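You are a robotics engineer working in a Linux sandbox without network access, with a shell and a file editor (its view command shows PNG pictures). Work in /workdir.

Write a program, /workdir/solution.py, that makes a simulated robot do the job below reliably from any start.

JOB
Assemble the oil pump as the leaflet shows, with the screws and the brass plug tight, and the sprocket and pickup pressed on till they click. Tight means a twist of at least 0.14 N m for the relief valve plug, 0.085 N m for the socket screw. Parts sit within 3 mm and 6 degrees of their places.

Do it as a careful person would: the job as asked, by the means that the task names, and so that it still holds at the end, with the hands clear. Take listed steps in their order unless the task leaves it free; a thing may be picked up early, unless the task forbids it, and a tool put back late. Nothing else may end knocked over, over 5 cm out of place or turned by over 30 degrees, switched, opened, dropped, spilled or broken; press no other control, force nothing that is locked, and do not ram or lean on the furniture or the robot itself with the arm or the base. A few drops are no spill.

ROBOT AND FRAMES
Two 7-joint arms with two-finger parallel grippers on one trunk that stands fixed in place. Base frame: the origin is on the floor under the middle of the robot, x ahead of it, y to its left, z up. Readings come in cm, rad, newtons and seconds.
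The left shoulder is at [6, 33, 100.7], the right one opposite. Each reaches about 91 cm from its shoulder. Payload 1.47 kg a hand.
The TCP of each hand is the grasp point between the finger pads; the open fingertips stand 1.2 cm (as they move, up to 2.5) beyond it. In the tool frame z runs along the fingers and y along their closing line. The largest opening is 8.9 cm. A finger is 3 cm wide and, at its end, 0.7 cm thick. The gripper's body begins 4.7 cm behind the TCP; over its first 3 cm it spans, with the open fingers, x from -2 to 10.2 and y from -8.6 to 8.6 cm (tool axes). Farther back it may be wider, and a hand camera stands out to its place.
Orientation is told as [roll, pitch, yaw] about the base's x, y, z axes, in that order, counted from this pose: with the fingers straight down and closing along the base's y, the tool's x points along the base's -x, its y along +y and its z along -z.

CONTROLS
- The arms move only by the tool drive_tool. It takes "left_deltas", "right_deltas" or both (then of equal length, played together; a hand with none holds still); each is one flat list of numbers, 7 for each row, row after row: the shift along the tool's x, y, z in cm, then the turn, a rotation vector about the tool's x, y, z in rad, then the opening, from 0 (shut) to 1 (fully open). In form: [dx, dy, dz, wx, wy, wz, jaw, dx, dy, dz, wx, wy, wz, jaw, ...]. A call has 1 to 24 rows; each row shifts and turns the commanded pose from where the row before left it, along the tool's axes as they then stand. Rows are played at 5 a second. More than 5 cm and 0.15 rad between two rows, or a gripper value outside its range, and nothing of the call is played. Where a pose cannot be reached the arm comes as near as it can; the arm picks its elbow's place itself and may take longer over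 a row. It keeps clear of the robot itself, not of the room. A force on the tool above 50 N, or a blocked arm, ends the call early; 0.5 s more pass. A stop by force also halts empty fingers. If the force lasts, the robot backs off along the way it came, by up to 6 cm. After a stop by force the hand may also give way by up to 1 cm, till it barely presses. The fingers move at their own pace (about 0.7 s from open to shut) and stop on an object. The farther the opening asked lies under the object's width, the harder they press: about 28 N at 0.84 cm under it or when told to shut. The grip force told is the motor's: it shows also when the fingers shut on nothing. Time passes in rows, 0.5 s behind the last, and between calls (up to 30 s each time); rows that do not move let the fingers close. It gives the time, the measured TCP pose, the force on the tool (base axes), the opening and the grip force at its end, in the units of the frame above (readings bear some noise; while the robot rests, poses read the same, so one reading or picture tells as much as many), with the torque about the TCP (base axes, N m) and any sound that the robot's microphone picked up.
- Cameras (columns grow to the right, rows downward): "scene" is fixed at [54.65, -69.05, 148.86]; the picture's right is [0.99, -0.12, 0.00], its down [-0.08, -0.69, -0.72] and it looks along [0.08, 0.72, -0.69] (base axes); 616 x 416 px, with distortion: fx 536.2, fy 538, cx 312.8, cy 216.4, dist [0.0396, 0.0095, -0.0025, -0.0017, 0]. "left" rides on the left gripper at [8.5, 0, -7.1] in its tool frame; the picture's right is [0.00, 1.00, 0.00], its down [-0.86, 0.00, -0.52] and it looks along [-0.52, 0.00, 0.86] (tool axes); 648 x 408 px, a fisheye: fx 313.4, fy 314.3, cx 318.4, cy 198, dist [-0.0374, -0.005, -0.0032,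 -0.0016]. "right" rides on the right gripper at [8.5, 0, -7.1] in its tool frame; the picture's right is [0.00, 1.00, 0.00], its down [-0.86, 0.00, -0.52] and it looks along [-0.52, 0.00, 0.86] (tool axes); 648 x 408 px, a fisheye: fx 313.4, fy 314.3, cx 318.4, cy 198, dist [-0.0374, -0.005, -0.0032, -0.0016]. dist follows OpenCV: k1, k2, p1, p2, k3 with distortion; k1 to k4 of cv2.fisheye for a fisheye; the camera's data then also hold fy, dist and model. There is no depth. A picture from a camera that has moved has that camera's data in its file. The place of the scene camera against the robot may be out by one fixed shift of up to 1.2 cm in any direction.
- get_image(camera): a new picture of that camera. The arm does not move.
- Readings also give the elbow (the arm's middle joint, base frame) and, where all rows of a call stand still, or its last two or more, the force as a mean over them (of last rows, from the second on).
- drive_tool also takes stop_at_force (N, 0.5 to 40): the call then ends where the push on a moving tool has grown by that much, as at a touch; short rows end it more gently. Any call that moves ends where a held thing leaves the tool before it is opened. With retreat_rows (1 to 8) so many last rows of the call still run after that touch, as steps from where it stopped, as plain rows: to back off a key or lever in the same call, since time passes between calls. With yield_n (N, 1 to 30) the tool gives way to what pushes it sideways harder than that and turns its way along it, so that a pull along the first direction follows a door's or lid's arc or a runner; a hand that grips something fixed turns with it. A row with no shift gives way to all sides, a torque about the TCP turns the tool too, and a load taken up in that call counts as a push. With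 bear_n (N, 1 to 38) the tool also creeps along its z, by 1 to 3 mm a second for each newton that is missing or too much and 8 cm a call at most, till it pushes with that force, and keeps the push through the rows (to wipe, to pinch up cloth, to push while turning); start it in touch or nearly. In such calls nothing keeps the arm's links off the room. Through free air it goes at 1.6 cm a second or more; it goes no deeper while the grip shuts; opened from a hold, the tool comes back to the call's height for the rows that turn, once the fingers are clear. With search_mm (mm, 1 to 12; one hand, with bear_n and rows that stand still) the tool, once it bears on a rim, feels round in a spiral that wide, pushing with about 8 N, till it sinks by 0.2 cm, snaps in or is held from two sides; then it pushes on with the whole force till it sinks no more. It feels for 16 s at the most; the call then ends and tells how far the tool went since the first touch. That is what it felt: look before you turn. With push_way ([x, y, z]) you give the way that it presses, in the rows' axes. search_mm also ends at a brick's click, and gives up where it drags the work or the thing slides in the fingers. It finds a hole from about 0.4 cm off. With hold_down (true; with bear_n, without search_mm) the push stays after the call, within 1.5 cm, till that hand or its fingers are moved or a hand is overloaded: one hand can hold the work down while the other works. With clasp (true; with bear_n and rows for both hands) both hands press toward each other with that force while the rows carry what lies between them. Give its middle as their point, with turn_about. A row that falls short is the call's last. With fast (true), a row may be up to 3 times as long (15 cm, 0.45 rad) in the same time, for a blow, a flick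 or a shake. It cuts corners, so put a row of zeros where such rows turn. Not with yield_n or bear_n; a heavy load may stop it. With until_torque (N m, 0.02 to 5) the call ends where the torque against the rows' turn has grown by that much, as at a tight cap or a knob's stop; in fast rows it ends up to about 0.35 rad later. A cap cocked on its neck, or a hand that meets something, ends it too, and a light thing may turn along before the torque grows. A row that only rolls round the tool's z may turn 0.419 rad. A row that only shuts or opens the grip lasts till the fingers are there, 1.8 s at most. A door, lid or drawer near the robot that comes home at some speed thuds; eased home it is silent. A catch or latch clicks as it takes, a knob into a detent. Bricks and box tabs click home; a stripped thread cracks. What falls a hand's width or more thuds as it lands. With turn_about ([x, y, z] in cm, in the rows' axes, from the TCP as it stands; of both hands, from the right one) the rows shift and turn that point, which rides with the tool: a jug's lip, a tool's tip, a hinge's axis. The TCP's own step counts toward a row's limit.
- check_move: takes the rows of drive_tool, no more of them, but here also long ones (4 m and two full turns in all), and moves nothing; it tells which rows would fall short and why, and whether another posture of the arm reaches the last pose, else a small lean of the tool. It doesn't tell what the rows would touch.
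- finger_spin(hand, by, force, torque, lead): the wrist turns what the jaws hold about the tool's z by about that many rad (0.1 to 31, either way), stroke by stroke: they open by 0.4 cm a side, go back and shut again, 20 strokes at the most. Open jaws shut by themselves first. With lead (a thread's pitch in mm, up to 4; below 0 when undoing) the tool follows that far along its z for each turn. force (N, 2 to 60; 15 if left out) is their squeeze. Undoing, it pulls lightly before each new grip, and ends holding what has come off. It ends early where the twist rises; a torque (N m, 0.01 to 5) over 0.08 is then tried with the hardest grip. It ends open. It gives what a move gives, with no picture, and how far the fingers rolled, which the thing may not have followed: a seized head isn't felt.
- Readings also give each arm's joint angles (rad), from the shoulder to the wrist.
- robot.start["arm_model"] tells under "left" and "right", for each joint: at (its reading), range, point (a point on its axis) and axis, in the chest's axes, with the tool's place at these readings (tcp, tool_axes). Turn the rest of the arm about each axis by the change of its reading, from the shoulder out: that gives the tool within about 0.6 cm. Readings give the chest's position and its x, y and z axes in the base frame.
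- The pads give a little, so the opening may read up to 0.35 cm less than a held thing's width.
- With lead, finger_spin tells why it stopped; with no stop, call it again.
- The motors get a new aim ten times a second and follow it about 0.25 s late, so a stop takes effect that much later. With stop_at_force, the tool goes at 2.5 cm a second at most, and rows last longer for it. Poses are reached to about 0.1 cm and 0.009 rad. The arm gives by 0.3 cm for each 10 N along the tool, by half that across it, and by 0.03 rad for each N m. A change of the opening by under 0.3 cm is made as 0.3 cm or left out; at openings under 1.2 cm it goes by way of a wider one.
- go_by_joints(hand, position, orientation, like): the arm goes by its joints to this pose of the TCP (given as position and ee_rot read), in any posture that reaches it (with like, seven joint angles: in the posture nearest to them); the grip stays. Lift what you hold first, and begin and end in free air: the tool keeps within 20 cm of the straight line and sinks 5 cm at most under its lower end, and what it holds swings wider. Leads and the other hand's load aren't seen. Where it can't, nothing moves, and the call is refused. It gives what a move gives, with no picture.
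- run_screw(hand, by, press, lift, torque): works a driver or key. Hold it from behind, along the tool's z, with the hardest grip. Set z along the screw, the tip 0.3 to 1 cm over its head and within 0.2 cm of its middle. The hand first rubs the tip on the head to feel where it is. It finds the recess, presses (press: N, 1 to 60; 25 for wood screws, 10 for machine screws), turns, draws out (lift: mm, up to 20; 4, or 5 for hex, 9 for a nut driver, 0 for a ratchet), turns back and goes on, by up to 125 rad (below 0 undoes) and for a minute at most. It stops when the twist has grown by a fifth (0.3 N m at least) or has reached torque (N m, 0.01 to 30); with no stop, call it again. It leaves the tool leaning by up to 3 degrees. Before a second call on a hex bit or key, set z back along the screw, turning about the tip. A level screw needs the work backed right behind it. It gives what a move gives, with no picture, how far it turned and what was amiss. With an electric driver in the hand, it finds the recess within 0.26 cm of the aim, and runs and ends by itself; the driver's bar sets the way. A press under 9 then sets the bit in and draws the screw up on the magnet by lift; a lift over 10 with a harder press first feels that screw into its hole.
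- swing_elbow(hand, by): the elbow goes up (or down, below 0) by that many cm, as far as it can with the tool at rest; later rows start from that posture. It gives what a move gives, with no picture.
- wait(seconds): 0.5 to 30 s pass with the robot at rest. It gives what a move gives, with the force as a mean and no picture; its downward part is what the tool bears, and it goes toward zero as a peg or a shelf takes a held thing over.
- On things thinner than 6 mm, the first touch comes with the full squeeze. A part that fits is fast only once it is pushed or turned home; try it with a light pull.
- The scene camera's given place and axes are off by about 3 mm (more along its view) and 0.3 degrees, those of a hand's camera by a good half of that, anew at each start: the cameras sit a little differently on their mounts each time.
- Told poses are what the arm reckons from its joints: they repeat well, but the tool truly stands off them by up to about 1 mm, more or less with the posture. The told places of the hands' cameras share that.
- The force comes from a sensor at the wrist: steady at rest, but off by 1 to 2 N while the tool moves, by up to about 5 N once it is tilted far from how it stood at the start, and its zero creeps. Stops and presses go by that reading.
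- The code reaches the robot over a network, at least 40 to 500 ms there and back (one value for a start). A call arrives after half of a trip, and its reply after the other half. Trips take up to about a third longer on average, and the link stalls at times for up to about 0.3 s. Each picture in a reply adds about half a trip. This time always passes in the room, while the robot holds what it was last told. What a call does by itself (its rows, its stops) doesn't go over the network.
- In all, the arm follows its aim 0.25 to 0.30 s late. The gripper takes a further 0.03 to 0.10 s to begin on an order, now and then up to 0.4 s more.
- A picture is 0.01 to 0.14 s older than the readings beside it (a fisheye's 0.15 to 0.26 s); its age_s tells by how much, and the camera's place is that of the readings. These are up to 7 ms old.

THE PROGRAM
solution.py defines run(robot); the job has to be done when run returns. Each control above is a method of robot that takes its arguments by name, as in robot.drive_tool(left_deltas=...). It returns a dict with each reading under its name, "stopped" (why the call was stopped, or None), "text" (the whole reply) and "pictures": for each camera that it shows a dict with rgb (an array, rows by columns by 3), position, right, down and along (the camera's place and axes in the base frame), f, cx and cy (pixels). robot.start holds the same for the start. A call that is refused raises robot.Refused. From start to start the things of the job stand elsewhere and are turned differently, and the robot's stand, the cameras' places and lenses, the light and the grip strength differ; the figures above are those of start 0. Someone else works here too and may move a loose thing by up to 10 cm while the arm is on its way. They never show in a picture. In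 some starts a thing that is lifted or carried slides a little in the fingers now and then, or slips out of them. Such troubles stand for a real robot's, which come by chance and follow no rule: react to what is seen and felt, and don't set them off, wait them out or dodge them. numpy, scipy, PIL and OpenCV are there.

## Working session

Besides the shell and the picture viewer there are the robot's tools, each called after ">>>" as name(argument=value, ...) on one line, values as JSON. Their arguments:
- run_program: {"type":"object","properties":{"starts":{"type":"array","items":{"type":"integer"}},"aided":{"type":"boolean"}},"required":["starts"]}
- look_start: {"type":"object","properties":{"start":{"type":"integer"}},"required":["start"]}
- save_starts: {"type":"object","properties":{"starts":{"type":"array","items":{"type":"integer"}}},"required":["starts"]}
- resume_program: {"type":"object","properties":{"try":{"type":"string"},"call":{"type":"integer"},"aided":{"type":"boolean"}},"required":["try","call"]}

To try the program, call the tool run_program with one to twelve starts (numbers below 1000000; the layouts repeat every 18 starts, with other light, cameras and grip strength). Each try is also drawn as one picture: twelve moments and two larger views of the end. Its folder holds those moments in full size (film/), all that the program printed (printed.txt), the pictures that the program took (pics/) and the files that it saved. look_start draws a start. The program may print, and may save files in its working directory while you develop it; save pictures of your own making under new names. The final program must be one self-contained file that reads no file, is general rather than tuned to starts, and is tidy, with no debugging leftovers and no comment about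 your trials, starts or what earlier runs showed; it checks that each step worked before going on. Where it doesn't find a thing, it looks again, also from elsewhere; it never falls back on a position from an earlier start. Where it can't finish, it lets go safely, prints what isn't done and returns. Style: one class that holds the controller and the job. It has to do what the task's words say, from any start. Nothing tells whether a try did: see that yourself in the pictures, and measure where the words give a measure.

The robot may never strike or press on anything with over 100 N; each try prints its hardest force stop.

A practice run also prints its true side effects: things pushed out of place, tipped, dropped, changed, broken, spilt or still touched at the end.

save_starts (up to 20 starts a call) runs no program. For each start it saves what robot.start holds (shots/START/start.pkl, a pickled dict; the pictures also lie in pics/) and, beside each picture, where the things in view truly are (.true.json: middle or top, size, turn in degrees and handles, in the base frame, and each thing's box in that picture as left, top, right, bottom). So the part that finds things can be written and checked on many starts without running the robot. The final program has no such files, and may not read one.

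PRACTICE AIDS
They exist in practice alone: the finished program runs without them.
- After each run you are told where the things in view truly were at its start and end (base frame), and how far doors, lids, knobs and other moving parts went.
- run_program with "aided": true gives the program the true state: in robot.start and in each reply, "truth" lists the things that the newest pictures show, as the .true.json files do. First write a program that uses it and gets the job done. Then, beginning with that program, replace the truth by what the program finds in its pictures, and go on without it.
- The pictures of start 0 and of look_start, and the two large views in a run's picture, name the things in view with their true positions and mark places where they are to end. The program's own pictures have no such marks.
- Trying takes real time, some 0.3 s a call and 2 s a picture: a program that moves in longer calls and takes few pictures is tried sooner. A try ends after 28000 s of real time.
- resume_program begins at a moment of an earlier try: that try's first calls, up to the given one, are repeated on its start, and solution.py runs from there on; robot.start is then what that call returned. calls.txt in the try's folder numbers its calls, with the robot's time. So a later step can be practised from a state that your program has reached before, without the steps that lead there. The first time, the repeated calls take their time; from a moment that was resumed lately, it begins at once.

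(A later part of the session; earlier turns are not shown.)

```bash
cd /workdir/dev && sed -n 1,520p p3_job.py
```

```text
# Room to move. A block is a box with round corners: (pose, half sides, rounding, bottom, top).

def solid(name, pose):
    return [(np.append(at(pose, middle), pose[3]), *rest) for middle, *rest in SHAPES[name]]


def beside(points, block):
    """How far each point is from the block as seen from above."""
    pose, half, rounding = block[:3]
    local = (points[..., :2] - pose[:2]) @ spin(pose[3])[:2, :2]
    return np.linalg.norm(np.maximum(abs(local) - half, 0), axis=-1) - rounding


def gaps(points, blocks):
    """How far each point is from the nearest block."""
    nearest = np.full(points.shape[:-1], 99.0)
    for block in blocks:
        height = points[..., 2] - block[0][2]
        nearest = np.minimum(nearest, np.maximum(beside(points, block), np.maximum(height - block[4], block[3] - height)))
    return nearest


def underside(name):
    """Points round the lower edges of a thing, in its frame."""
    points = []
    for middle, half, rounding, bottom, _ in SHAPES[name]:
        points.append(ring(middle, rounding, bottom, 12)[:, :3])
        if any(half):
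            points.append(box(half[0] + rounding, half[1] + rounding, bottom)[:, :3])
    return np.vstack(points)


def footprint(name, pose):
    return pose[:3] + underside(name) @ spin(pose[3]).T


def hand_boxes(width):
    """The wrist, the gripper's body, and the fingers with their links, as corner pairs in the tool's frame."""
    gap, tip = width / 2, fingertip(width)
    boxes = [([-4.4, -4.4, -20.0], [4.4, 4.4, -7.7]), ([-2.0, -4.2 - gap, -7.7], [10.2, 4.2 + gap, -4.7])]
    for low, high in (([-1.5, gap, tip - 4.2], [1.5, gap + 0.7, tip]),
                      ([-1.3, gap + 0.5, -4.7], [1.3, gap + 1.5, tip - 1.25]),
                      ([-1.9, gap + 0.4, -4.7], [1.9, gap + 4.2, tip - 3.8])):
        boxes += [(low, high), (np.multiply(low, [1, -1, 1]), np.multiply(high, [1, -1, 1]))]
    return boxes


def hand_points(width):
    return np.vstack([np.stack(np.meshgrid(*[np.linspace(a, b, min(int(abs(b - a) / 0.8) + 2, 7)) for a, b in zip(*corners)]),
                               -1).reshape(-1, 3) for corners in hand_boxes(width)])


def shoulder(hand):
    return np.array([6.0, 33.0 * SIDE[hand], 100.7])


def stretch(hand, tcp, tool):
    """The distance from shoulder to wrist that a pose of the tool takes."""
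    arm = tcp - 24.7 * tool[:, 2] - shoulder(hand)
    along = arm @ tool[:, 2]
    return np.hypot(np.linalg.norm(arm - along[..., None] * tool[:, 2], axis=-1) - 7.6, along)


def outward(hand, point):
    """The yaw in the middle of the wrist's range, at which the camera is on the side away from the shoulder."""
    dx, dy = point[:2] - shoulder(hand)[:2]
    return np.arctan2(dy, dx) + SIDE[hand] * PI


def in_range(hand, point, yaw, period=2 * PI):
    """The yaw nearest to the middle of the wrist's range that differs from yaw by whole periods."""
    return outward(hand, point) + wrap(yaw - outward(hand, point), period)


def stance(hand, tcp, tool):
    """The yaw and lean that give these axes of the tool."""
    lean = tool[:2, 2] / np.sinc(np.arccos(np.clip(-tool[2, 2], -1, 1)) / PI)
    forward = -(attitude(0, -lean) @ attitude(0) @ tool)[:, 0]
    return in_range(hand, tcp, np.arctan2(forward[1], forward[0])), lean


def aim(goal, yaw, lean=(0, 0), local=(0, 0, 0)):
    """A pose of the tool that has its point local at goal."""
    tool = attitude(yaw, lean)
    return SimpleNamespace(goal=goal, yaw=yaw, lean=np.array(lean, float), local=np.array(local, float), tool=tool,
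                           tcp=goal - tool @ local)


def raised(target, height):
    return aim(target.goal + height * UP, target.yaw, target.lean, target.local)


def reaches(hand, target):
    """Whether the arm gets to an aim, and to just above it."""
    return (abs(target.yaw - outward(hand, target.tcp)) < 2.7
            and max(stretch(hand, target.tcp + [[0, 0, 0], [0, 0, 5]], target.tool)) < MAX_STRETCH)


def poise(hand, held, place, yaw):
    """The aim that has a held part upright, with its foot at place and turned to yaw."""
    return aim(place, *stance(hand, place, spin(yaw) @ held.axes.T), held.foot)


def holding(name, tcp, tool, origin, axes, point):
    """How a part sits in the hand once the pads have shut on this point of it."""
    return SimpleNamespace(name=name, foot=(origin - tcp) @ tool - [0, (point - tcp) @ tool[:, 1], 0], axes=tool.T @ axes)


def nearer_hand(point):
    return "left" if point[1] > 0 else "right"


def other(hand):
    return "left" if hand == "right" else "right"


class PumpAssembly:
    """Drives both arms through the leaflet's steps. A step that goes wrong raises RuntimeError."""

    def __init__(self, robot):
        self.robot = robot
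        self.state = robot.start
        self.opening = {hand: FULL_OPEN for hand in SIDE}
        self.mount = {hand: np.zeros(6) for hand in SIDE}
        self.bench = {hand: BENCH_GUESS for hand in SIDE}
        self.held = {hand: None for hand in SIDE}
        self.busy = None
        self.where = {}
        self.stock = {name: list(spots) for layout in RACKS.values() for name, spots in layout.items()}
        self.fitted = []
        self.work_place = None
        self.tight = set()
        self.snaps = 0
        self.last_place = None
        self.last_hole = None
        self.random = np.random.default_rng(0)

    # ---------------------------------------------------------------- moving

    def call(self, control, **arguments):
        self.state = getattr(self.robot, control)(**arguments)
        self.snaps += any(sound in str(self.state.get("heard")) for sound in ("snap", "click"))
        for hand, held in self.held.items():
            if held and (self.width(hand) < 0.2 or "left the tool" in str(self.state["stopped"])):
                self.held[hand], self.last_place = None, self.pose(hand)[0]
                raise RuntimeError(f"the {held.name} slipped out of the {hand} hand")

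    def pose(self, hand):
        turn = Rotation.from_euler("xyz", self.state[hand + "_ee_rot"]).as_matrix()
        return np.array(self.state[hand + "_position"], float), turn @ attitude(0)

    def point(self, hand, local):
        tcp, tool = self.pose(hand)
        return tcp + tool @ local

    def wrist(self, hand):
        """The last joint's angle, counted clockwise as seen from above."""
        return -SIDE[hand] * self.state[hand + "_joint angles"][6]

    def stance(self, hand):
        """The tool's yaw and lean now; the wrist's angle tells which way round it is wound."""
        tcp, tool = self.pose(hand)
        (yaw, lean), rough = stance(hand, tcp, tool), outward(hand, tcp) - self.wrist(hand)
        return rough + wrap(yaw - rough), lean

    def width(self, hand):
        return self.state[hand + "_grip_width"]

    def force(self, hand):
        return np.array(self.state.get(hand + "_mean force", self.state[hand + "_contact_force"]))

    def drive(self, hand, rows, **options):
        """Plays rows of shift and turn at the present opening; tells whether they all ran."""
        rows = np.c_[rows, np.full(len(rows), self.opening[hand] / FULL_OPEN)]
        for first in range(0, len(rows), 24):
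            self.call("drive_tool", **{hand + "_deltas": rows[first:first + 24].ravel().tolist()}, **options)
            if self.state["stopped"]:
                return False
        return True

    def shift(self, hand, way, step=3.0, **options):
        count = int(np.linalg.norm(way) / step) + 1
        return self.drive(hand, np.tile(np.r_[self.pose(hand)[1].T @ way / count, 0, 0, 0], (count, 1)), **options)

    def follow(self, hand, route, step=4.0, **options):
        """Moves the TCP in straight lines through a list of aims."""
        tcp, tool = self.pose(hand)
        rows, angles = [], np.hstack(self.stance(hand))
        for target in route:
            turn = np.r_[target.yaw, target.lean] - angles
            count = int(max(np.linalg.norm(target.tcp - tcp) / step, np.linalg.norm(turn) / 0.13)) + 1
            for _ in range(count):
                angles = angles + turn / count
                following = attitude(angles[0], angles[1:])
                rows.append(np.r_[tool.T @ (target.tcp - tcp) / count, Rotation.from_matrix(tool.T @ following).as_rotvec()])
                tool = following
            tcp = target.tcp
        return self.drive(hand, np.array(rows), **options)

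    def travel(self, hand, target, ignore=(), hover=False):
        """Goes to an aim: up, across clear of everything, and down unless it is to hover. The other arm first makes way."""
        if self.busy == other(hand):
            self.rest(other(hand))
        self.busy = hand
        start, (yaw, lean) = self.pose(hand)[0], self.stance(hand)
        end, held = target.tcp, self.held[hand]
        body = hand_points(max(self.width(hand), self.opening[hand]))
        if held:
            body = np.vstack([body, held.foot + skin(held.name) @ held.axes.T])
        shares = np.linspace(0, 1, int(np.linalg.norm(end - start) + 8 * abs(target.yaw - yaw)) + 2)
        swept = np.vstack([(start + s * (end - start)) * [1, 1, 0]
                           + body @ attitude(yaw + s * (target.yaw - yaw), lean + s * (target.lean - lean)).T for s in shares])
        far = np.linalg.norm((end - start)[:2]) > 2.0
        level = self.bench[hand] + (3.3 if far else 0.5) - swept[:, 2].min()
        for block in self.blocks(ignore):
            near = beside(swept, block) < 1.0
            if near.any():
                level = max(level, block[0][2] + block[4] + 0.7 - swept[near, 2].min())
        route = [aim(np.append(start[:2], level), yaw, lean)] if level > start[2] + 0.05 else []
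        route.append(raised(target, max(level - end[2], 0)))
        low = end[2] + (body @ target.tool[2]).min() < self.bench[hand] + 3.0
        down = [target] if level > end[2] + 0.05 and not hover else []
        if (not self.follow(hand, route if low else route + down, 2.5 if held else 4.0)
                or low and down and not self.follow(hand, down, 0.5, stop_at_force=8)):
            raise RuntimeError(f"the {hand} arm was stopped on its way: {self.state['stopped']}")
        if np.linalg.norm(self.pose(hand)[0] - (route + down)[-1].tcp) > 1.0:
            raise RuntimeError(f"the {hand} arm fell short of its aim")

    def settle(self, hand, goal, local, tolerance=0.06):
        """Takes out what the arm's dead band leaves between a point of the tool and its goal."""
        for _ in range(5):
            miss = goal - self.point(hand, local)
            if np.linalg.norm(miss[:2]) < tolerance and abs(miss[2]) < 0.1:
                break
            self.shift(hand, miss * (0.7 if np.linalg.norm(miss) < 0.2 else 1.0), 0.6)

    def descend(self, hand, target):
        """Brings the open fingers down round a thing."""
        self.follow(hand, [raised(target, self.point(hand, target.local)[2] - target.goal[2])], 1.0)
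        if not self.follow(hand, [target], 0.5, stop_at_force=10):
            raise RuntimeError(f"the {hand} hand met something on its way down")

    def set_opening(self, hand, opening):
        self.opening[hand] = opening
        self.drive(hand, np.zeros((1, 6)))
        self.call("wait", seconds=0.5)

    def rest(self, hand):
        self.busy = None
        self.travel(hand, aim(np.array([48.0, 30.0 * SIDE[hand], 96.0]), SIDE[hand] * PI))
        self.busy = None

    def press(self, hand, local, limit, floor, wiggle=0.0):
        """Pushes a point of the tool down step by step, till it reaches the height floor, something snaps, or
        the force is at its limit. The arm's give is made up for, so that the push stays plumb. With wiggle,
        the tool also turns to and fro by that angle under the load."""
        tcp, tool = self.pose(hand)
        inward, start = unit((shoulder(hand) - tcp) * [1, 1, 0]), tcp + tool @ local
        asked, snaps = np.zeros(6), self.snaps
        pause = np.outer([1, 1, -1, -1, -1, -1, 1, 1, 0, 0] if wiggle else [0, 0], np.r_[0, 0, 0, wiggle / 2 * UP @ tool])
        for _ in range(24):
            force = self.force(hand)
            if self.snaps > snaps or force[2] > limit - 0.5 or self.point(hand, local)[2] < floor:
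                break
            down, touching = np.clip(0.07 * (limit - force[2]), 0.08, 0.2 + 0.01 * force[2]), force[2] > 1
            way = touching * (0.36 * down * inward + 0.025 * force * [1, 1, 0]) - down * UP
            row = np.r_[way @ tool, 0.6 * touching * Rotation.from_matrix(self.pose(hand)[1].T @ tool).as_rotvec()]
            asked += row
            if not self.drive(hand, np.vstack([row, pause if touching else pause[-2:]]), turn_about=list(local)):
                return
        back = np.r_[(self.point(hand, local) - start) @ tool, 0, 0, 0] - asked
        self.drive(hand, np.tile(back / 4, (4, 1)), turn_about=list(local))

    def roll(self, hand, angles, local, **options):
        """Rolls the tool clockwise, as seen from above, about a line through one of its points."""
        return self.drive(hand, np.outer(angles, [0, 0, 0, 0, 0, 1]), turn_about=list(local), **options)

    def twist(self, hand, local, torque):
        """Turns on in small steps till the wrist feels this torque, or the torque grows no more; tells whether
        it came near to it."""
        self.roll(hand, [-0.04, 0, 0], local)
        zero, felt = max(self.state[hand + "_wrist_torque"][2], 0), [0.0] * 4
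        while felt[-1] < torque and not felt[-1] <= felt[-4] > 0.8 * torque and len(felt) < 22 and self.wrist(hand) < WRIST_RANGE:
            self.roll(hand, [0.045, 0, 0], local)
            felt.append(self.state[hand + "_wrist_torque"][2] - zero)
        self.roll(hand, [-0.08], local)
        return max(felt) > 0.8 * torque

    # ---------------------------------------------------------------- looking

    def solids(self, name, pose):
        """The blocks of a thing with all that stands in or on it."""
        parts = [(part, spot, HOLE_FLOOR[name]) for part in RACKS.get(name, []) for spot in self.stock[part]]
        parts += self.fitted if name == "housing" else []
        return solid(name, pose) + [block for part, spot, z in parts for block in solid(part, np.append(at(pose, spot, z), pose[3]))]

    def blocks(self, ignore=()):
        """Everything that stands on the bench now."""
        return [block for name, pose in self.where.items() if name not in ignore for block in self.solids(name, pose)]

    def vacant(self, rack):
        """The place and radius of each empty hole of a rack."""
        return [(spot, SHAPES[part][0][2] + 0.04) for part, spots in RACKS[rack].items() for spot in spots
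                if spot not in self.stock[part]]

    def has(self, name, hole=None):
        return sum(part == name and hole in (None, spot) for part, spot, _ in self.fitted)

    def look(self, hand):
        self.call("wait", seconds=0.5)
        picture = self.robot.get_image(camera=hand)["pictures"][hand]
        image = cv2.GaussianBlur(picture["rgb"].astype(np.float32), (0, 0), 0.6)
        image *= 110 / np.median(image[60:300, 120:520].mean(2))
        tcp, tool = self.pose(hand)
        view = SimpleNamespace(
            hand=hand, image=image, origin=np.array(picture["position"], float), tcp=tcp, tool=tool, width=self.width(hand),
            axes=np.stack([picture["right"], picture["down"], picture["along"]], 1), dist=np.array(picture["dist"]),
            focal=np.array([picture["f"], picture["fy"]]), centre=np.array([picture["cx"], picture["cy"]]))
        return remounted(view, self.mount[hand])

    def unhidden(self, view, edges, pose, blocks):
        """The part of an outline that neither the blocks nor the hand's load hide."""
        if self.held[view.hand]:
            origin, axes = self.held_frame(view.hand)
            blocks = blocks + solid(self.held[view.hand].name, np.append(origin, np.arctan2(axes[1, 0], axes[0, 0])))
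        points = placed(edges, pose)[:, None, :3]
        rays = points + unit(view.origin - points) * np.arange(0.3, 12, 0.25)[:, None]
        return edges[gaps(rays, blocks).min(1) > 0]

    def outline(self, name):
        """The edges that a thing has as it is now."""
        if name in RACKS:
            return np.vstack([OUTLINES[name]] + [holes([spot], radius, tallness(name), 10) for spot, radius in self.vacant(name)])
        return cover(DECK) if name == "housing" and self.has("cover") else OUTLINES[name]

    def match(self, view, name, centre, span, yaws, extra=()):
        """The poses that a thing may have in a view, best first, with the share of its outline that meets edges."""
        edges, near, others, matches = self.outline(name), np.max(span) < 2, self.blocks([name]), []
        sought = edges[edges[:, 2] > 0]
        if near and name in RACKS:
            sought = np.vstack([self.unhidden(view, edges, centre, others + self.solids(name, centre)), sought[:1]])
        for pose, score in search(view, np.vstack([sought, *extra]), self.bench[view.hand], centre, span, yaws,
                                  *((0.1, 1) if near else (0.14, 4))):
            if near or gaps(pose[:3] + 0.2 * UP, others) > 1.0:
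                for flip in (0, PI) if name in ("cover", "housing") and np.ptp(yaws) > 6 else (0,):
                    guess = pose + [0, 0, 0, flip]
                    seen = self.unhidden(view, edges, guess, others + self.solids(name, guess))
                    if len(seen) > len(sought) / 4:
                        found, share = fit(view, seen, guess, [1, 1, 0 if name in WHEELS else 0.2, 0.2])
                        matches.append(SimpleNamespace(name=name, pose=found, share=share, merit=share + score / 2))
        return sorted(matches, key=lambda match: -match.merit)

    def locate(self, view, name):
        """Measures a thing anew, where it was or farther off; tells whether the view shows it."""
        known, any_yaw = self.where[name], all_yaws(name, OUTLINES[name])
        matches = self.match(view, name, known, 1.0, any_yaw if name in WHEELS else known[3] + np.linspace(-0.12, 0.12, 9))
        if not any(match.share > 0.6 for match in matches):
            matches += self.match(view, name, known, 11.0, any_yaw if name in LOOSE else known[3] + np.linspace(-1.4, 1.4, 71))
        matches = [match for match in matches if match.share > (0.55 if name in WHEELS else 0.42)]
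        if matches:
            self.where[name] = max(matches, key=lambda match: match.merit).pose
        return bool(matches)

    def spot(self, hand, name, anew=False):
        """Measures a thing from where the hand is, else (or anew) from higher up and from the sides, else over the
        whole bench."""
        for turn in (None, 0, 1.0, -1.0)[anew:]:
            if turn is not None:
                yaw = outward(hand, self.where[name]) + turn
                place = at(self.where[name], (0, 0), 19.0) + 5 * np.append(heading(yaw), 0)
                self.travel(hand, aim(place, yaw, -0.55 * heading(yaw)))
            if self.locate(self.look(hand), name):
                return
        del self.where[name]
        self.survey([name])

    def approach(self, hand, name, target, fitting=False):
        """Goes to target(), an aim that depends on where a thing is, and measures the thing from there.
        For fitting, a housing that has strayed from the work place is brought back first."""
        for _ in range(5):
            self.travel(hand, target())
            self.spot(hand, name)
            if fitting and self.strayed(2.5, 0.3):
                self.bring_housing(other(hand) if self.held[hand] else hand)
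            elif np.linalg.norm(target().goal - self.point(hand, target().local)) < 1.0:
                return
        raise RuntimeError(f"the {hand} hand does not get to the {name}")

    def survey(self, names=tuple(OUTLINES)):
        """Looks down on the bench strip by strip and keeps the best match for each of these things."""
        matches, missing = [], list(names)
        for x, strips in ((64.0, (19.0, -23.0, -2.0)), (67.0, (24.0, 9.0, -10.0, -26.0)), (56.0, (17.0, -20.0, -1.0))):
            for y in strips:
                hand = nearer_hand([x, y])
                self.travel(hand, aim(np.array([x, y, 93.3]), SIDE[hand] * PI, (0.61, 0)))
                view = self.look(hand)
                for name in missing:
                    extra = [CONTENTS[name]] if name in CONTENTS and not self.fitted else []
                    matches += self.match(view, name, [x + 7, y], (20, 16), all_yaws(name, OUTLINES[name]), extra)
            for match in sorted(matches, key=lambda match: (match.name in SYMMETRY, -match.merit)):
                sure = match.merit > (0.83 if match.name in SYMMETRY else 1.05)
                if sure and match.name in missing and gaps(match.pose[:3] + 0.2 * UP, self.blocks()) > 1.0:
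                    self.where[match.name] = match.pose
                    missing.remove(match.name)
            if not missing:
                return
        raise RuntimeError("not to be seen: " + ", ".join(missing))

    def calibrate(self, hand):
        """Finds how the hand's camera really sits, from three views of the housing."""
        self.opening[hand] = FULL_OPEN
        for _ in range(3):
            centre, views, poses = at(self.where["housing"], (0.5, 0), 10.0), [], []
            for turn, lean in ((-1.45, 0), (0, 0.55), (1.45, 0)):
                yaw = outward(hand, centre) + SIDE[hand] * turn
                self.travel(hand, aim(centre, yaw, -lean * heading(yaw)))
                views.append(self.look(hand))
                self.locate(views[-1], "housing")
                poses.append(self.where["housing"])
            values, share = align(lambda x: [(remounted(v, x[4:]), placed(OUTLINES["housing"], x[:4])) for v in views],
                                  np.r_[poses[-1], np.zeros(6)], [1, 1, 1, 0.3] + [0.3] * 3 + [0.005] * 3, (8, 5, 3, 2, 1.5))
            if share > 0.55 and np.ptp(poses, axis=0)[:2].max() < 1.0:
                self.where["housing"], self.bench[hand] = values[:4], values[2]
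                self.mount[hand] += values[4:]
                return
        raise RuntimeError(f"the views of the {hand} camera do not agree")

    # ---------------------------------------------------------------- gripping

    def grip(self, hand, name, origin, axes, point, width=None):
        """Shuts the fingers on a point of a part, and notes how the part sits in the hand."""
        held, opening = holding(name, *self.pose(hand), origin, axes, point), self.opening[hand]
        self.set_opening(hand, 0)
        if self.width(hand) < 0.25 or width and not width - 0.35 < self.width(hand) < width + 0.45:
            self.set_opening(hand, opening)
            raise RuntimeError(f"the {hand} hand did not get hold of the {name}")
        self.held[hand] = held

    def let_go(self, hand, opening, rise=3.5):
        self.held[hand] = None
        self.set_opening(hand, opening)
        self.shift(hand, rise * UP, 1.0)

    def held_frame(self, hand):
        tcp, tool = self.pose(hand)
        return tcp + tool @ self.held[hand].foot, tool @ self.held[hand].axes

    def inspect(self, hand, edges, slack, starts=(np.zeros(6),), axes=None):
        """Measures how the held part sits in the hand; its outline may be given in other axes than its own."""
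        held, view = self.held[hand], self.look(hand)
        axes = held.axes if axes is None else axes
        change, share = max((fit(view, edges, start, slack, (self.point(hand, held.foot), view.tool @ axes)) for start in starts),
                            key=lambda result: result[1])
        if share > 0.4:
            held.foot, turned = frame(change, (held.foot, axes))
            held.axes = turned @ axes.T @ held.axes

    def gauge(self, hand):
        """Measures how far down the held part reaches, by a touch on the bench in front of the housing."""
        held = self.held[hand]
        self.travel(hand, aim(at(self.work_place, (0, -7.5), 1.5), *self.stance(hand), held.foot))
        if self.shift(hand, -2.5 * UP, 0.12, stop_at_force=3):
            raise RuntimeError(f"the {held.name} does not touch the bench")
        held.foot = held.foot - self.height(hand, held.foot) * UP @ self.pose(hand)[1]
        self.shift(hand, 2.0 * UP)

    def take_racked(self, hand, name, turn, across=0.0):
        """Draws the next such part out of its rack, with the hand turned by turn against the rack."""
        rack, (_, height, width), spot = RACK_OF[name], GRIPS[name], self.stock[name][0]
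        local = [across, 0, fingertip(width)]

        def target(z):
            pose = self.where[rack]
            return aim(at(pose, spot, HOLE_FLOOR[rack] + z), in_range(hand, pose, pose[3] + turn), local=local)

        self.opening[hand] = 5.5
        self.approach(hand, rack, lambda: target(tallness(name) + 2.0))
        if name != "key":
            self.set_opening(hand, width + 0.9)
        self.stock[name].pop(0)
        self.last_place = target(0).goal
        self.descend(hand, target(height))
        self.settle(hand, target(height).goal, local, 0.08)
        self.grip(hand, name, target(0).goal, spin(self.where[rack][3] if name == "key" else target(0).yaw), target(height).goal, width)
        self.shift(hand, 0.5 * UP, 0.25)
        self.shift(hand, (tallness(rack) + 0.5) * UP, 0.6)

    def plan_grip(self, hand, name):
        """The aim for gripping a loose part: in reach, upright if it can be, and with most room."""
        (axis, height, width), pose = GRIPS[name], self.where[name]
        goal, others, body, plans = at(pose, axis, height), self.blocks([name]), hand_points(width + 1.2), []
        if name == "cover":
            others.append(solid(name, pose)[2])
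        for turn in np.arange(10) * TOOTH_PITCH if name == "idler gear" else np.arange(24) * PI / 12:
            yaw = in_range(hand, goal, pose[3] + turn)
            aside = abs(yaw - outward(hand, goal))
            for tilt in np.radians([0, 15, 25, 32, 38]):
                plan = aim(goal + UP * 0.7 * np.sin(tilt), yaw, -tilt * heading(yaw), [-0.8 * (tilt > 0), 0, fingertip(width)])
                if aside < (0.7 if tilt else 2.6) and max(stretch(hand, plan.tcp + [[0, 0, 0], [0, 0, 7]], plan.tool)) < MAX_STRETCH:
                    plan.ready = tilt == 0 and (name != "cover" or abs(turn - PI) < 0.01)
                    room = gaps(plan.tcp + body @ plan.tool.T, others).min()
                    plans.append((min(room, 0.7) + 0.3 * plan.ready - 0.5 * tilt - 0.05 * abs(aside - (0 if tilt else 1.7)), plan))
        if not plans:
            raise RuntimeError(f"the {name} is out of reach")
        return max(plans, key=lambda plan: plan[0])[1]

    def take_loose(self, name):
        """Grips a part that lies on the bench; gives the hand, and whether the grip will do for fitting it."""
        hand, width = nearer_hand(self.where[name]), GRIPS[name][2]
        hand = other(hand) if self.held[hand] else hand
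        self.opening[hand] = 6.5
        self.approach(hand, name, lambda: raised(self.plan_grip(hand, name), 3.5))
        plan = self.plan_grip(hand, name)
        self.opening[hand] = width + 1.2
        self.travel(hand, raised(plan, 2.5), [name])
        self.settle(hand, plan.goal + 2.5 * UP, plan.local)
        pose = self.where.pop(name)
        self.last_place = pose[:3]
```

```bash
cd /workdir/dev && sed -n 520,880p p3_job.py
```

```text
        self.last_place = pose[:3]
        self.descend(hand, plan)
        self.grip(hand, name, pose[:3], spin(plan.yaw + wrap(pose[3] - plan.yaw, SYMMETRY.get(name, 2 * PI))), plan.goal, width)
        return hand, plan.ready

    def free_spot(self, hand):
        """The nearest free pose for the held part at which the hand reaches it upright, with as little turning as may be."""
        held, others, (origin, axes) = self.held[hand], self.blocks(), self.held_frame(hand)
        (axis, _, width), now = GRIPS[held.name], np.arctan2(axes[1, 0], axes[0, 0])
        spots = np.stack(np.meshgrid(np.arange(self.work_place[0] - 2.5, 80, 0.5), np.arange(-22, 30, 0.5), [self.bench[hand]]), -1)
        body = hand_points(width + 1.2)
        for yaw in sorted(now + np.arange(-6, 6) * PI / 6,
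                          key=lambda yaw: abs(yaw - now) + 9 * (held.name == "cover" and abs(wrap(yaw + PI / 2)) > 0.8)):
            pose = np.array([0, 0, 0, yaw])
            near = spots[stretch(hand, spots + at(pose, axis, 10.0), attitude(0)) < MAX_STRETCH - 1.0]
            room = gaps(near[:, None] + footprint(held.name, pose), others + self.work_room(held.name)).min(1)
            for spot in near[np.argsort(np.linalg.norm(near - origin, axis=1) - 10 * np.minimum(room, 2.2))[:600]]:
                target = poise(hand, held, spot, yaw)
                if reaches(hand, target) and self.room(target, body, others) > 0.1 and self.room(raised(target, 0.6), body, others) > 0.6:
                    return np.append(spot, yaw)
        raise RuntimeError(f"there is no room to put the {held.name} down")

    def set_aside(self, hand):
        """Puts the held loose part down flat, out of the way and in easy reach."""
        name, pose = self.held[hand].name, self.free_spot(hand)
        self.travel(hand, poise(hand, self.held[hand], pose[:3] + 0.7 * UP, pose[3]))
        self.shift(hand, -1.0 * UP, 0.1, stop_at_force=4)
        self.where[name] = pose
        self.let_go(hand, self.width(hand) + 1.2)
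        self.spot(hand, name)

    def fetch(self, name):
        """Lifts a loose part, after setting it down nearer if it is out of easy reach; gives the hand."""
        for _ in range(3):
            hand, ready = self.take_loose(name)
            if ready:
                self.shift(hand, 3.0 * UP, 0.6)
                self.inspect(hand, OUTLINES[name], [0.3, 0.2, 0.2, 0.1, 0.02, 0.05] if name == "cover" else [0.2, 0.03, 0.03, 0.1, 0, 0])
                return hand
            self.set_aside(hand)
        raise RuntimeError(f"there is no room to grip the {name}")

    # ---------------------------------------------------------------- the housing

    def strayed(self, distance, angle):
        off = self.where["housing"] - self.work_place
        return np.hypot(*off[:2]) > distance or abs(wrap(off[3])) > angle

    def work_room(self, name):
        """The room that a loose part has to leave to the housing and to the hands that move or steady it."""
        start, goal = self.where["housing"], self.work_place
        lane = [np.r_[start[:3] + s * (goal - start)[:3], start[3]] for s in np.linspace(0, 1, 12)] + [goal]
        room = [block for pose in lane for block in solid("housing", pose)]
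        room += [(pose, (1.6, 5.3), 0, 0, DECK) for pose in (lane[0], lane[-2], goal)]
        if name != "idler gear" and not self.has("plug"):
            room.append((np.append(at(goal, (-5.0, 0)), goal[3]), (3.0, 7.0), 0.5, 0, DECK))
        return room

    def clear_lane(self):
        """Takes the loose parts out of the housing's way to the work place."""
        for _ in range(5):
            blocking = [name for name in LOOSE if name in self.where
                        and gaps(footprint(name, self.where[name]), self.work_room(name)).min() < 0.5]
            if not blocking:
                return
            self.set_aside(self.take_loose(blocking[0])[0])

    def body_grip(self, hand):
        pose = self.where["housing"]
        return aim(at(pose, (0, 0), 1.7), in_range(hand, pose, pose[3], PI), local=[0, 0, fingertip(6.8)])

    def drag_housing(self, hand):
        """Slides the housing nearer by its tower, with the hand leant outwards."""
        def target(z):
            pose = self.where["housing"]
            yaw = outward(hand, at(pose, TOWER_AXIS))
            yaw += 0.6 * wrap(pose[3] - PI / 2 - yaw, PI)
            return aim(at(pose, TOWER_AXIS, z), yaw, -0.35 * heading(yaw), [-0.6, 0, fingertip(2.6)])

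        self.opening[hand] = 6.5
        self.approach(hand, "housing", lambda: target(TOWER_TOP + 2.5))
        self.set_opening(hand, 3.8)
        grip = target(DECK + 0.65)
        self.descend(hand, grip)
        self.set_opening(hand, 0)
        way = (at(self.work_place, TOWER_AXIS) - grip.goal) * [1, 1, 0]
        self.shift(hand, way, 0.7, stop_at_force=30)
        self.where["housing"] = self.where["housing"] + np.append((self.point(hand, grip.local) - grip.goal)[:2], [0, 0])
        self.let_go(hand, 4.5, 4.0)

    def bring_housing(self, hand):
        """Sets the housing between the racks, where both hands reach it upright."""
        for _ in range(4):
            self.clear_lane()
            if stretch(hand, self.body_grip(hand).tcp + 6 * UP, attitude(0)) > MAX_STRETCH:
                self.drag_housing(hand)
            self.opening[hand] = FULL_OPEN
            self.approach(hand, "housing", lambda: raised(self.body_grip(hand), 5.3))
            if not self.strayed(1.0, 0.1):
                return
            grip, pose = self.body_grip(hand), self.where["housing"]
            if stretch(hand, grip.tcp, grip.tool) > MAX_STRETCH:
                continue
            self.descend(hand, grip)
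            self.set_opening(hand, 0)
            self.shift(hand, 0.4 * UP)
            self.follow(hand, [aim(at(self.work_place, (0, 0), 2.1), grip.yaw + wrap(self.work_place[3] - pose[3]), local=grip.local)], 1.0)
            self.shift(hand, -0.6 * UP, 0.1, stop_at_force=6)
            self.where["housing"] = self.work_place
            self.let_go(hand, FULL_OPEN, 5.3)
        raise RuntimeError("the housing does not get to the work place")

    def hold_housing(self):
        """Grips the housing's end from the side with the left hand, low enough for the right to work above."""
        def target(back=0.0, z=1.9):
            pose = self.where["housing"]
            return aim(at(pose, (-3.3 - back, 0), z), in_range("left", pose, pose[3] + PI), 0.96 * heading(pose[3]), [0, 0, fingertip(6.8)])

        self.opening["left"] = FULL_OPEN
        self.approach("left", "housing", lambda: target(1.5, 6.4), fitting=True)
        if not self.follow("left", [target()], 0.5, stop_at_force=10):
            raise RuntimeError("the left hand met something on its way to the housing")
        self.set_opening("left", 0)
        self.busy = None

    # ---------------------------------------------------------------- parts that got away

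    def strays(self):
        """The parts that are not in a rack, at a known place on the bench, in a hand or in the pump."""
        return [name for name in GRIPS if (len(RACKS[RACK_OF[name]][name]) - len(self.stock[name]) if name in RACK_OF
                                           else name not in self.where) > self.has(name)]

    def hole_blocks(self):
        return [(np.append(at(self.where[rack], spot), 0), (0, 0), radius, HOLE_FLOOR[rack], tallness(rack))
                for rack in RACKS for spot, radius in self.vacant(rack)]

    def relief(self, centre):
        """A function that gives the height of whatever is known to lie below points near centre."""
        grid = level_grid(centre, 15, 0.1, np.mean(list(self.bench.values())))
        heights = grid[..., 2].copy()
        for block in self.blocks():
            heights = np.where(beside(grid, block) < 0.01, np.maximum(heights, block[0][2] + block[4]), heights)
        for block in self.hole_blocks():
            heights[beside(grid, block) < 0.15] = block[0][2] + block[3]

        def ground(points):
            cells = np.clip(np.rint((points - grid[0, 0])[..., :2] / 0.1).astype(int), 0, len(grid) - 1)
            return heights[cells[..., 0], cells[..., 1]]
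        return ground

    def look_round(self, name, place, distance, span):
        """Looks at a place from three sides, and gives the best fit of a part within span of it."""
        hand, masks = nearer_hand(place), []
        known = self.hole_blocks() + [block for thing, pose in self.where.items() for block in self.solids(thing, pose)[thing in RACKS:]]
        self.opening[hand] = FULL_OPEN
        for turn in (-2.0, 0, 2.0):
            yaw = outward(hand, place)
            views = [aim(place, yaw + turn, -lean * heading(yaw), [-3.0, 0, distance]) for lean in (0, 0.2, 0.4, 0.6)]
            self.travel(hand, next((view for view in views if reaches(hand, view)), views[-1]), hover=True)
            masks.append(strangers(self.look(hand), name, known))
        starts = seeds(masks, name, place, span, int(span / 3) + 1)
        if name in RACK_OF and np.linalg.norm((self.home_place(name) - place)[:2]) < span:
            starts.append(self.home_place(name))
        return max((silhouette_fit(masks, name, start, self.relief(start)) for start in starts), key=lambda part: part.merit,
                   default=SimpleNamespace(merit=0))

    def find_stray(self, name):
        """Looks for a part round the place where it was last, then over the whole bench, and each time from close by
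        at what may be it. Gives None if it is not to be seen."""
        for x, y in [self.last_place[:2]] + sorted(product((57, 71), (-21, 0, 20)), key=lambda xy: np.linalg.norm(xy - self.last_place[:2])):
            part = self.look_round(name, np.array([x, y, BENCH_GUESS + 1]), 17, 16)
            if part.merit > 0.35:
                part = self.look_round(name, part.middle, 9, 3.0)
                if part.merit > (0.35 if self.at_home(part) else 0.48):
                    self.last_place = part.middle
                    return part
        return None

    def room(self, target, points, blocks):
        """How much room these points of the tool have, at an aim, from the blocks and from the bench."""
        points = target.tcp + points @ target.tool.T
        points = points[points[:, 2] < BENCH_GUESS + 12.5]
        return min(gaps(points, blocks).min(initial=9), points[:, 2].min(initial=99) - np.mean(list(self.bench.values())))

    def home(self, name):
        """The hole of its rack that a part goes back to."""
        return RACKS[RACK_OF[name]][name][-len(self.stock[name]) - 1]

    def home_place(self, name):
        rack = RACK_OF[name]
        return at(self.where[rack], self.home(name), HOLE_FLOOR[rack] + tallness(name) / 2)

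    def at_home(self, part):
        """Whether a part that got away stands in its hole of the rack."""
        return (part.merit > 0 and part.name in RACK_OF and abs(part.axes[2, 2]) > 0.94
                and np.linalg.norm((part.middle - self.home_place(part.name))[:2]) < 0.3 + 0.05 * tallness(part.name))

    def restock(self, name):
        self.stock[name].insert(0, self.home(name))

    def way_home(self, hand, held, opening):
        """The turn and depth with which a part that is held like this goes best into its rack, if there are any."""
        rack, body, blocks, ways = RACK_OF[held.name], hand_points(opening), self.blocks(), []
        pose, deepest = self.where[rack], tallness(rack) - HOLE_FLOOR[rack] - 0.05
        for turn in np.add.outer([0, PI], [0, 0.2, -0.2, 0.45, -0.45]).ravel() if held.name == "key" else np.arange(24) * PI / 12:
            target = poise(hand, held, at(pose, self.home(held.name), tallness(rack)), pose[3] + turn)
            if reaches(hand, target):
                depth = min(deepest, max((depth for depth in (0.2, 0.35, 0.55, 0.75, 1.5, 2.5, deepest)
                                          if self.room(raised(target, -depth), body, blocks) > 0.05), default=-9))
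                aside = self.room(raised(target, 0.8), body, blocks)
                if depth > 0:
                    ways.append((min(depth, 1.5) + min(aside, 0.7) - 0.1 * abs(wrap(turn, PI)) * (held.name == "key")
                                 - 0.02 * abs(target.yaw - outward(hand, pose)), turn, depth))
        return max(ways)[1:] if ways else None

    def plan_pick(self, hand, part):
        """The best aim for gripping a fallen part. A grip with which it can be stood up comes first; failing that,
        one that gets it out into the open, and turned over if it is upside down."""
        name, blocks, own, plans = part.name, self.blocks(), solid(part.name, np.zeros(4)), []
        axis, height, width = ((0, 0), 6.9, 0.46) if name == "key" else GRIPS[name]
        ends, ups = [(part.origin, part.axes)], np.array([attitude(0, (-pitch, 0))[2] for pitch in PITCHES])
        if name in REVERSIBLE:
            ends.append((part.origin + tallness(name) * part.axes[:, 2], part.axes * [1, -1, -1]))
        for (origin, axes), turn in product(ends, np.arange(24) * PI / 12):
            yaw = in_range(hand, origin, np.arctan2(axes[1, 2], axes[0, 2]) + turn)
            closing, goal = attitude(yaw)[:, 1], part.middle
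            askew, span = closing @ axes[:, 2], 2 * abs((skin(name) @ axes.T + origin - goal) @ closing).max()
            square = abs(askew) < 0.1 and axes[2, 2] > -0.5
            if square:
                goal, span = origin + axes @ np.append(axis, height + 0.35), width
                axes = Rotation.from_rotvec(askew * np.cross(closing, axes[:, 2])).as_matrix() @ axes
                origin = goal - axes @ np.append(axis, height + 0.35)
            if span + 0.9 > FULL_OPEN:
                continue
            body = hand_points(span + 0.9)
            for pitch, across, depth in product(PITCHES, (0, 0.7, -0.7, 1.05, -1.05, 1.25, -1.25), (0.3, 0.45, 0.7)):
                plan = aim(goal, yaw, -pitch * heading(yaw), [across, 0, fingertip(span) - depth])
                plan.held, plan.opening = holding(name, plan.tcp, plan.tool, origin, axes, goal), span + 0.9
                plan.body, plan.frame, plan.proper = body, (origin, axes), square and plan.held.axes[2, 2] < -0.28
                plan.merit = (0.6 * min(1.5 - abs(across), depth, 0.6) - 0.15 * abs(pitch) - 0.6 * abs(askew * (1 - askew ** 2))
                              + min((ups @ plan.held.axes[:, 2]).max(), 0.9 if name in LOOSE else 0.1)
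                              - 0.02 * abs(across) - 0.1 * span + self.random.normal(0, 0.01))
                if (reaches(hand, plan) and self.room(plan, body, blocks) > 0.03
                        and gaps((body - plan.held.foot) @ plan.held.axes, own).min() > 0.1):
                    plan.merit += min(self.room(raised(plan, 0.4), body, blocks), 0.4)
                    plans.append(plan)
        for plan in sorted((plan for plan in plans if plan.proper), key=lambda plan: 0.3 * plan.held.axes[2, 2] - plan.merit)[:40]:
            if name not in RACK_OF or self.way_home(hand, plan.held, plan.opening):
                return plan
        for plan in plans:
            plan.proper = False
        return max(plans, key=lambda plan: plan.merit, default=None)

    def pick(self, hand, part, plan):
        """Grips a fallen part as planned and lifts it."""
        above = part.middle[2] + np.ptp(skin(part.name) @ part.axes[2]) / 2 + 1.8 - plan.goal[2]
        self.opening[hand] = plan.opening
        self.travel(hand, raised(plan, above))
        self.follow(hand, [raised(plan, 0.6)], 0.4, stop_at_force=8)
        if self.point(hand, plan.local)[2] > plan.goal[2] + 0.9:
            raise RuntimeError(f"the {hand} hand met something on its way to the {part.name}")
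        self.settle(hand, plan.goal + 0.6 * UP, plan.local)
        self.shift(hand, (plan.goal - self.point(hand, plan.local)) * UP, 0.12, stop_at_force=4)
        self.grip(hand, part.name, *plan.frame, plan.goal)
        self.shift(hand, unit(UP + plan.frame[1][:, 2] * (plan.frame[1][2, 2] > 0.4)), 0.25)
        self.shift(hand, (3.5 if part.name == "key" else 1.0) * UP, 0.6)

    def lay_down(self, hand, opening):
        """Puts the held part down in the free strip along the bench's front edge: a loose part flat, a racked one
        on its side with its foot pointing away from the robot."""
        held, body, blocks, options = self.held[hand], hand_points(opening), self.blocks(), []
        load, side = held.foot + skin(held.name) @ held.axes.T, 1 if RACK_OF.get(held.name, "pin rack") == "pin rack" else -1
        middle = (load.min(0) + load.max(0)) / 2
        for y, turn, pitch in product((8, 14, 0), np.arange(-10, 11) * PI / 12, PITCHES):
            place = np.array([BENCH_EDGE + 4.7, side * y, self.bench[hand]])
            yaw = outward(hand, place) + turn
            target = aim(place, yaw, -pitch * heading(yaw), middle)
            target = raised(target, 0.1 - ((np.vstack([load, body]) - middle) @ target.tool[2]).min())
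            axis, points = target.tool @ held.axes[:, 2], target.tcp + load @ target.tool.T
            if reaches(hand, target) and self.room(target, body, blocks) > 0.05:
                upright = abs(axis[2]) if held.name in REVERSIBLE else axis[2]
                wish = 4 * upright if held.name in LOOSE else -2 * abs(upright - 0.1) - 0.5 * axis[0]
                space = min(gaps(points, blocks).min(), points[:, 0].min() - BENCH_EDGE, 2.5)
                options.append((wish + space - 0.3 * abs(pitch) - 0.01 * abs(y - 8) - 0.01 * abs(turn), target))
        if not options:
            raise RuntimeError(f"there is no room to put the {held.name} down")
        target = max(options, key=lambda option: option[0])[1]
        self.travel(hand, raised(target, 1.2))
        self.shift(hand, -1.3 * UP, 0.12, stop_at_force=3)
        self.last_place = target.goal
        self.let_go(hand, self.width(hand) + 0.9, 5.0)

    def put_back(self, hand):
        """Stands the held part in its rack or flat on the bench, or else lays it down to be gripped in a better way."""
        name, opening = self.held[hand].name, self.width(hand) + 0.8
        if name in LOOSE:
            return self.set_aside(hand)
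        rack, way = RACK_OF[name], self.way_home(hand, self.held[hand], opening)
        if not way:
            return self.lay_down(hand, opening)
        self.last_place = self.home_place(name)
        self.insert(hand, self.home(name), tallness(rack), way[1], way[0], min(way[1] - 0.25, 0.45), rack)
        self.let_go(hand, opening, tallness(name) / 3 + 2.5)
        if way[1] > 0.5:
            self.restock(name)

    def recover(self, name):
        """Finds a part that got away, and handles it till it stands in its rack or lies flat on the bench. One that is
        not to be seen may have dropped into the hole that it was over; the step that needs it will feel for it there."""
        part = self.find_stray(name)
        if not part:
            hole, self.last_hole = self.last_hole, None
            if hole and name in TOPS and np.linalg.norm((self.last_place - at(self.where["housing"], hole))[:2]) < 2.5:
                return self.fitted.append((name, hole, TOPS[name] - tallness(name)))
            return self.restock(name) if name in RACK_OF else self.survey([name])
        if self.at_home(part):
            return self.restock(name)
        upright = abs(part.axes[2, 2]) if name in REVERSIBLE else part.axes[2, 2]
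        if name in LOOSE and upright > 0.995 and (skin(name) @ part.axes[2]).min() + part.origin[2] < BENCH_GUESS + 0.5:
            self.where[name] = np.r_[part.origin[:2], BENCH_GUESS, np.arctan2(part.axes[1, 0], part.axes[0, 0])]
            return self.spot(nearer_hand(part.origin), name)
        first = nearer_hand(self.home_place(name) if name in RACK_OF else part.origin)
        for hand in (first, other(first)):
            plan = self.plan_pick(hand, part)
            if plan:
                self.pick(hand, part, plan)
                return self.put_back(hand) if plan.proper else self.lay_down(hand, plan.opening)
        raise RuntimeError(f"the {name} lies where no hand gets at it")

    def lift_hands(self):
        """Takes both hands up out of the work; a hand that has no part opens first."""
        self.call("wait", seconds=0.5)
        for hand in ("right", "left"):
            if self.held[hand]:
                self.shift(hand, 3.5 * UP, 0.4)
            elif self.pose(hand)[0][2] < BENCH_GUESS + 15:
                self.let_go(hand, self.opening[hand] or min(self.width(hand) + 1.5, FULL_OPEN), 5.0)

    def empty_hands(self):
        for hand in SIDE:
            if self.held[hand]:
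                try:
                    self.put_back(hand)
                except RuntimeError:
                    if self.held[hand]:
                        self.shift(hand, 2.0 * UP, 0.4)
                        self.lay_down(hand, self.width(hand) + 0.8)

    def withdraw(self):
        self.lift_hands()
        self.empty_hands()
        for hand in SIDE:
            self.rest(hand)

    def regroup(self):
        """Brings the bench back into a known state after a step has gone wrong."""
        self.lift_hands()
        for name in ("housing", *LOOSE):
            if name in self.where:
                self.spot(nearer_hand(self.where[name]), name, anew=True)
        if self.work_place is not None:
```

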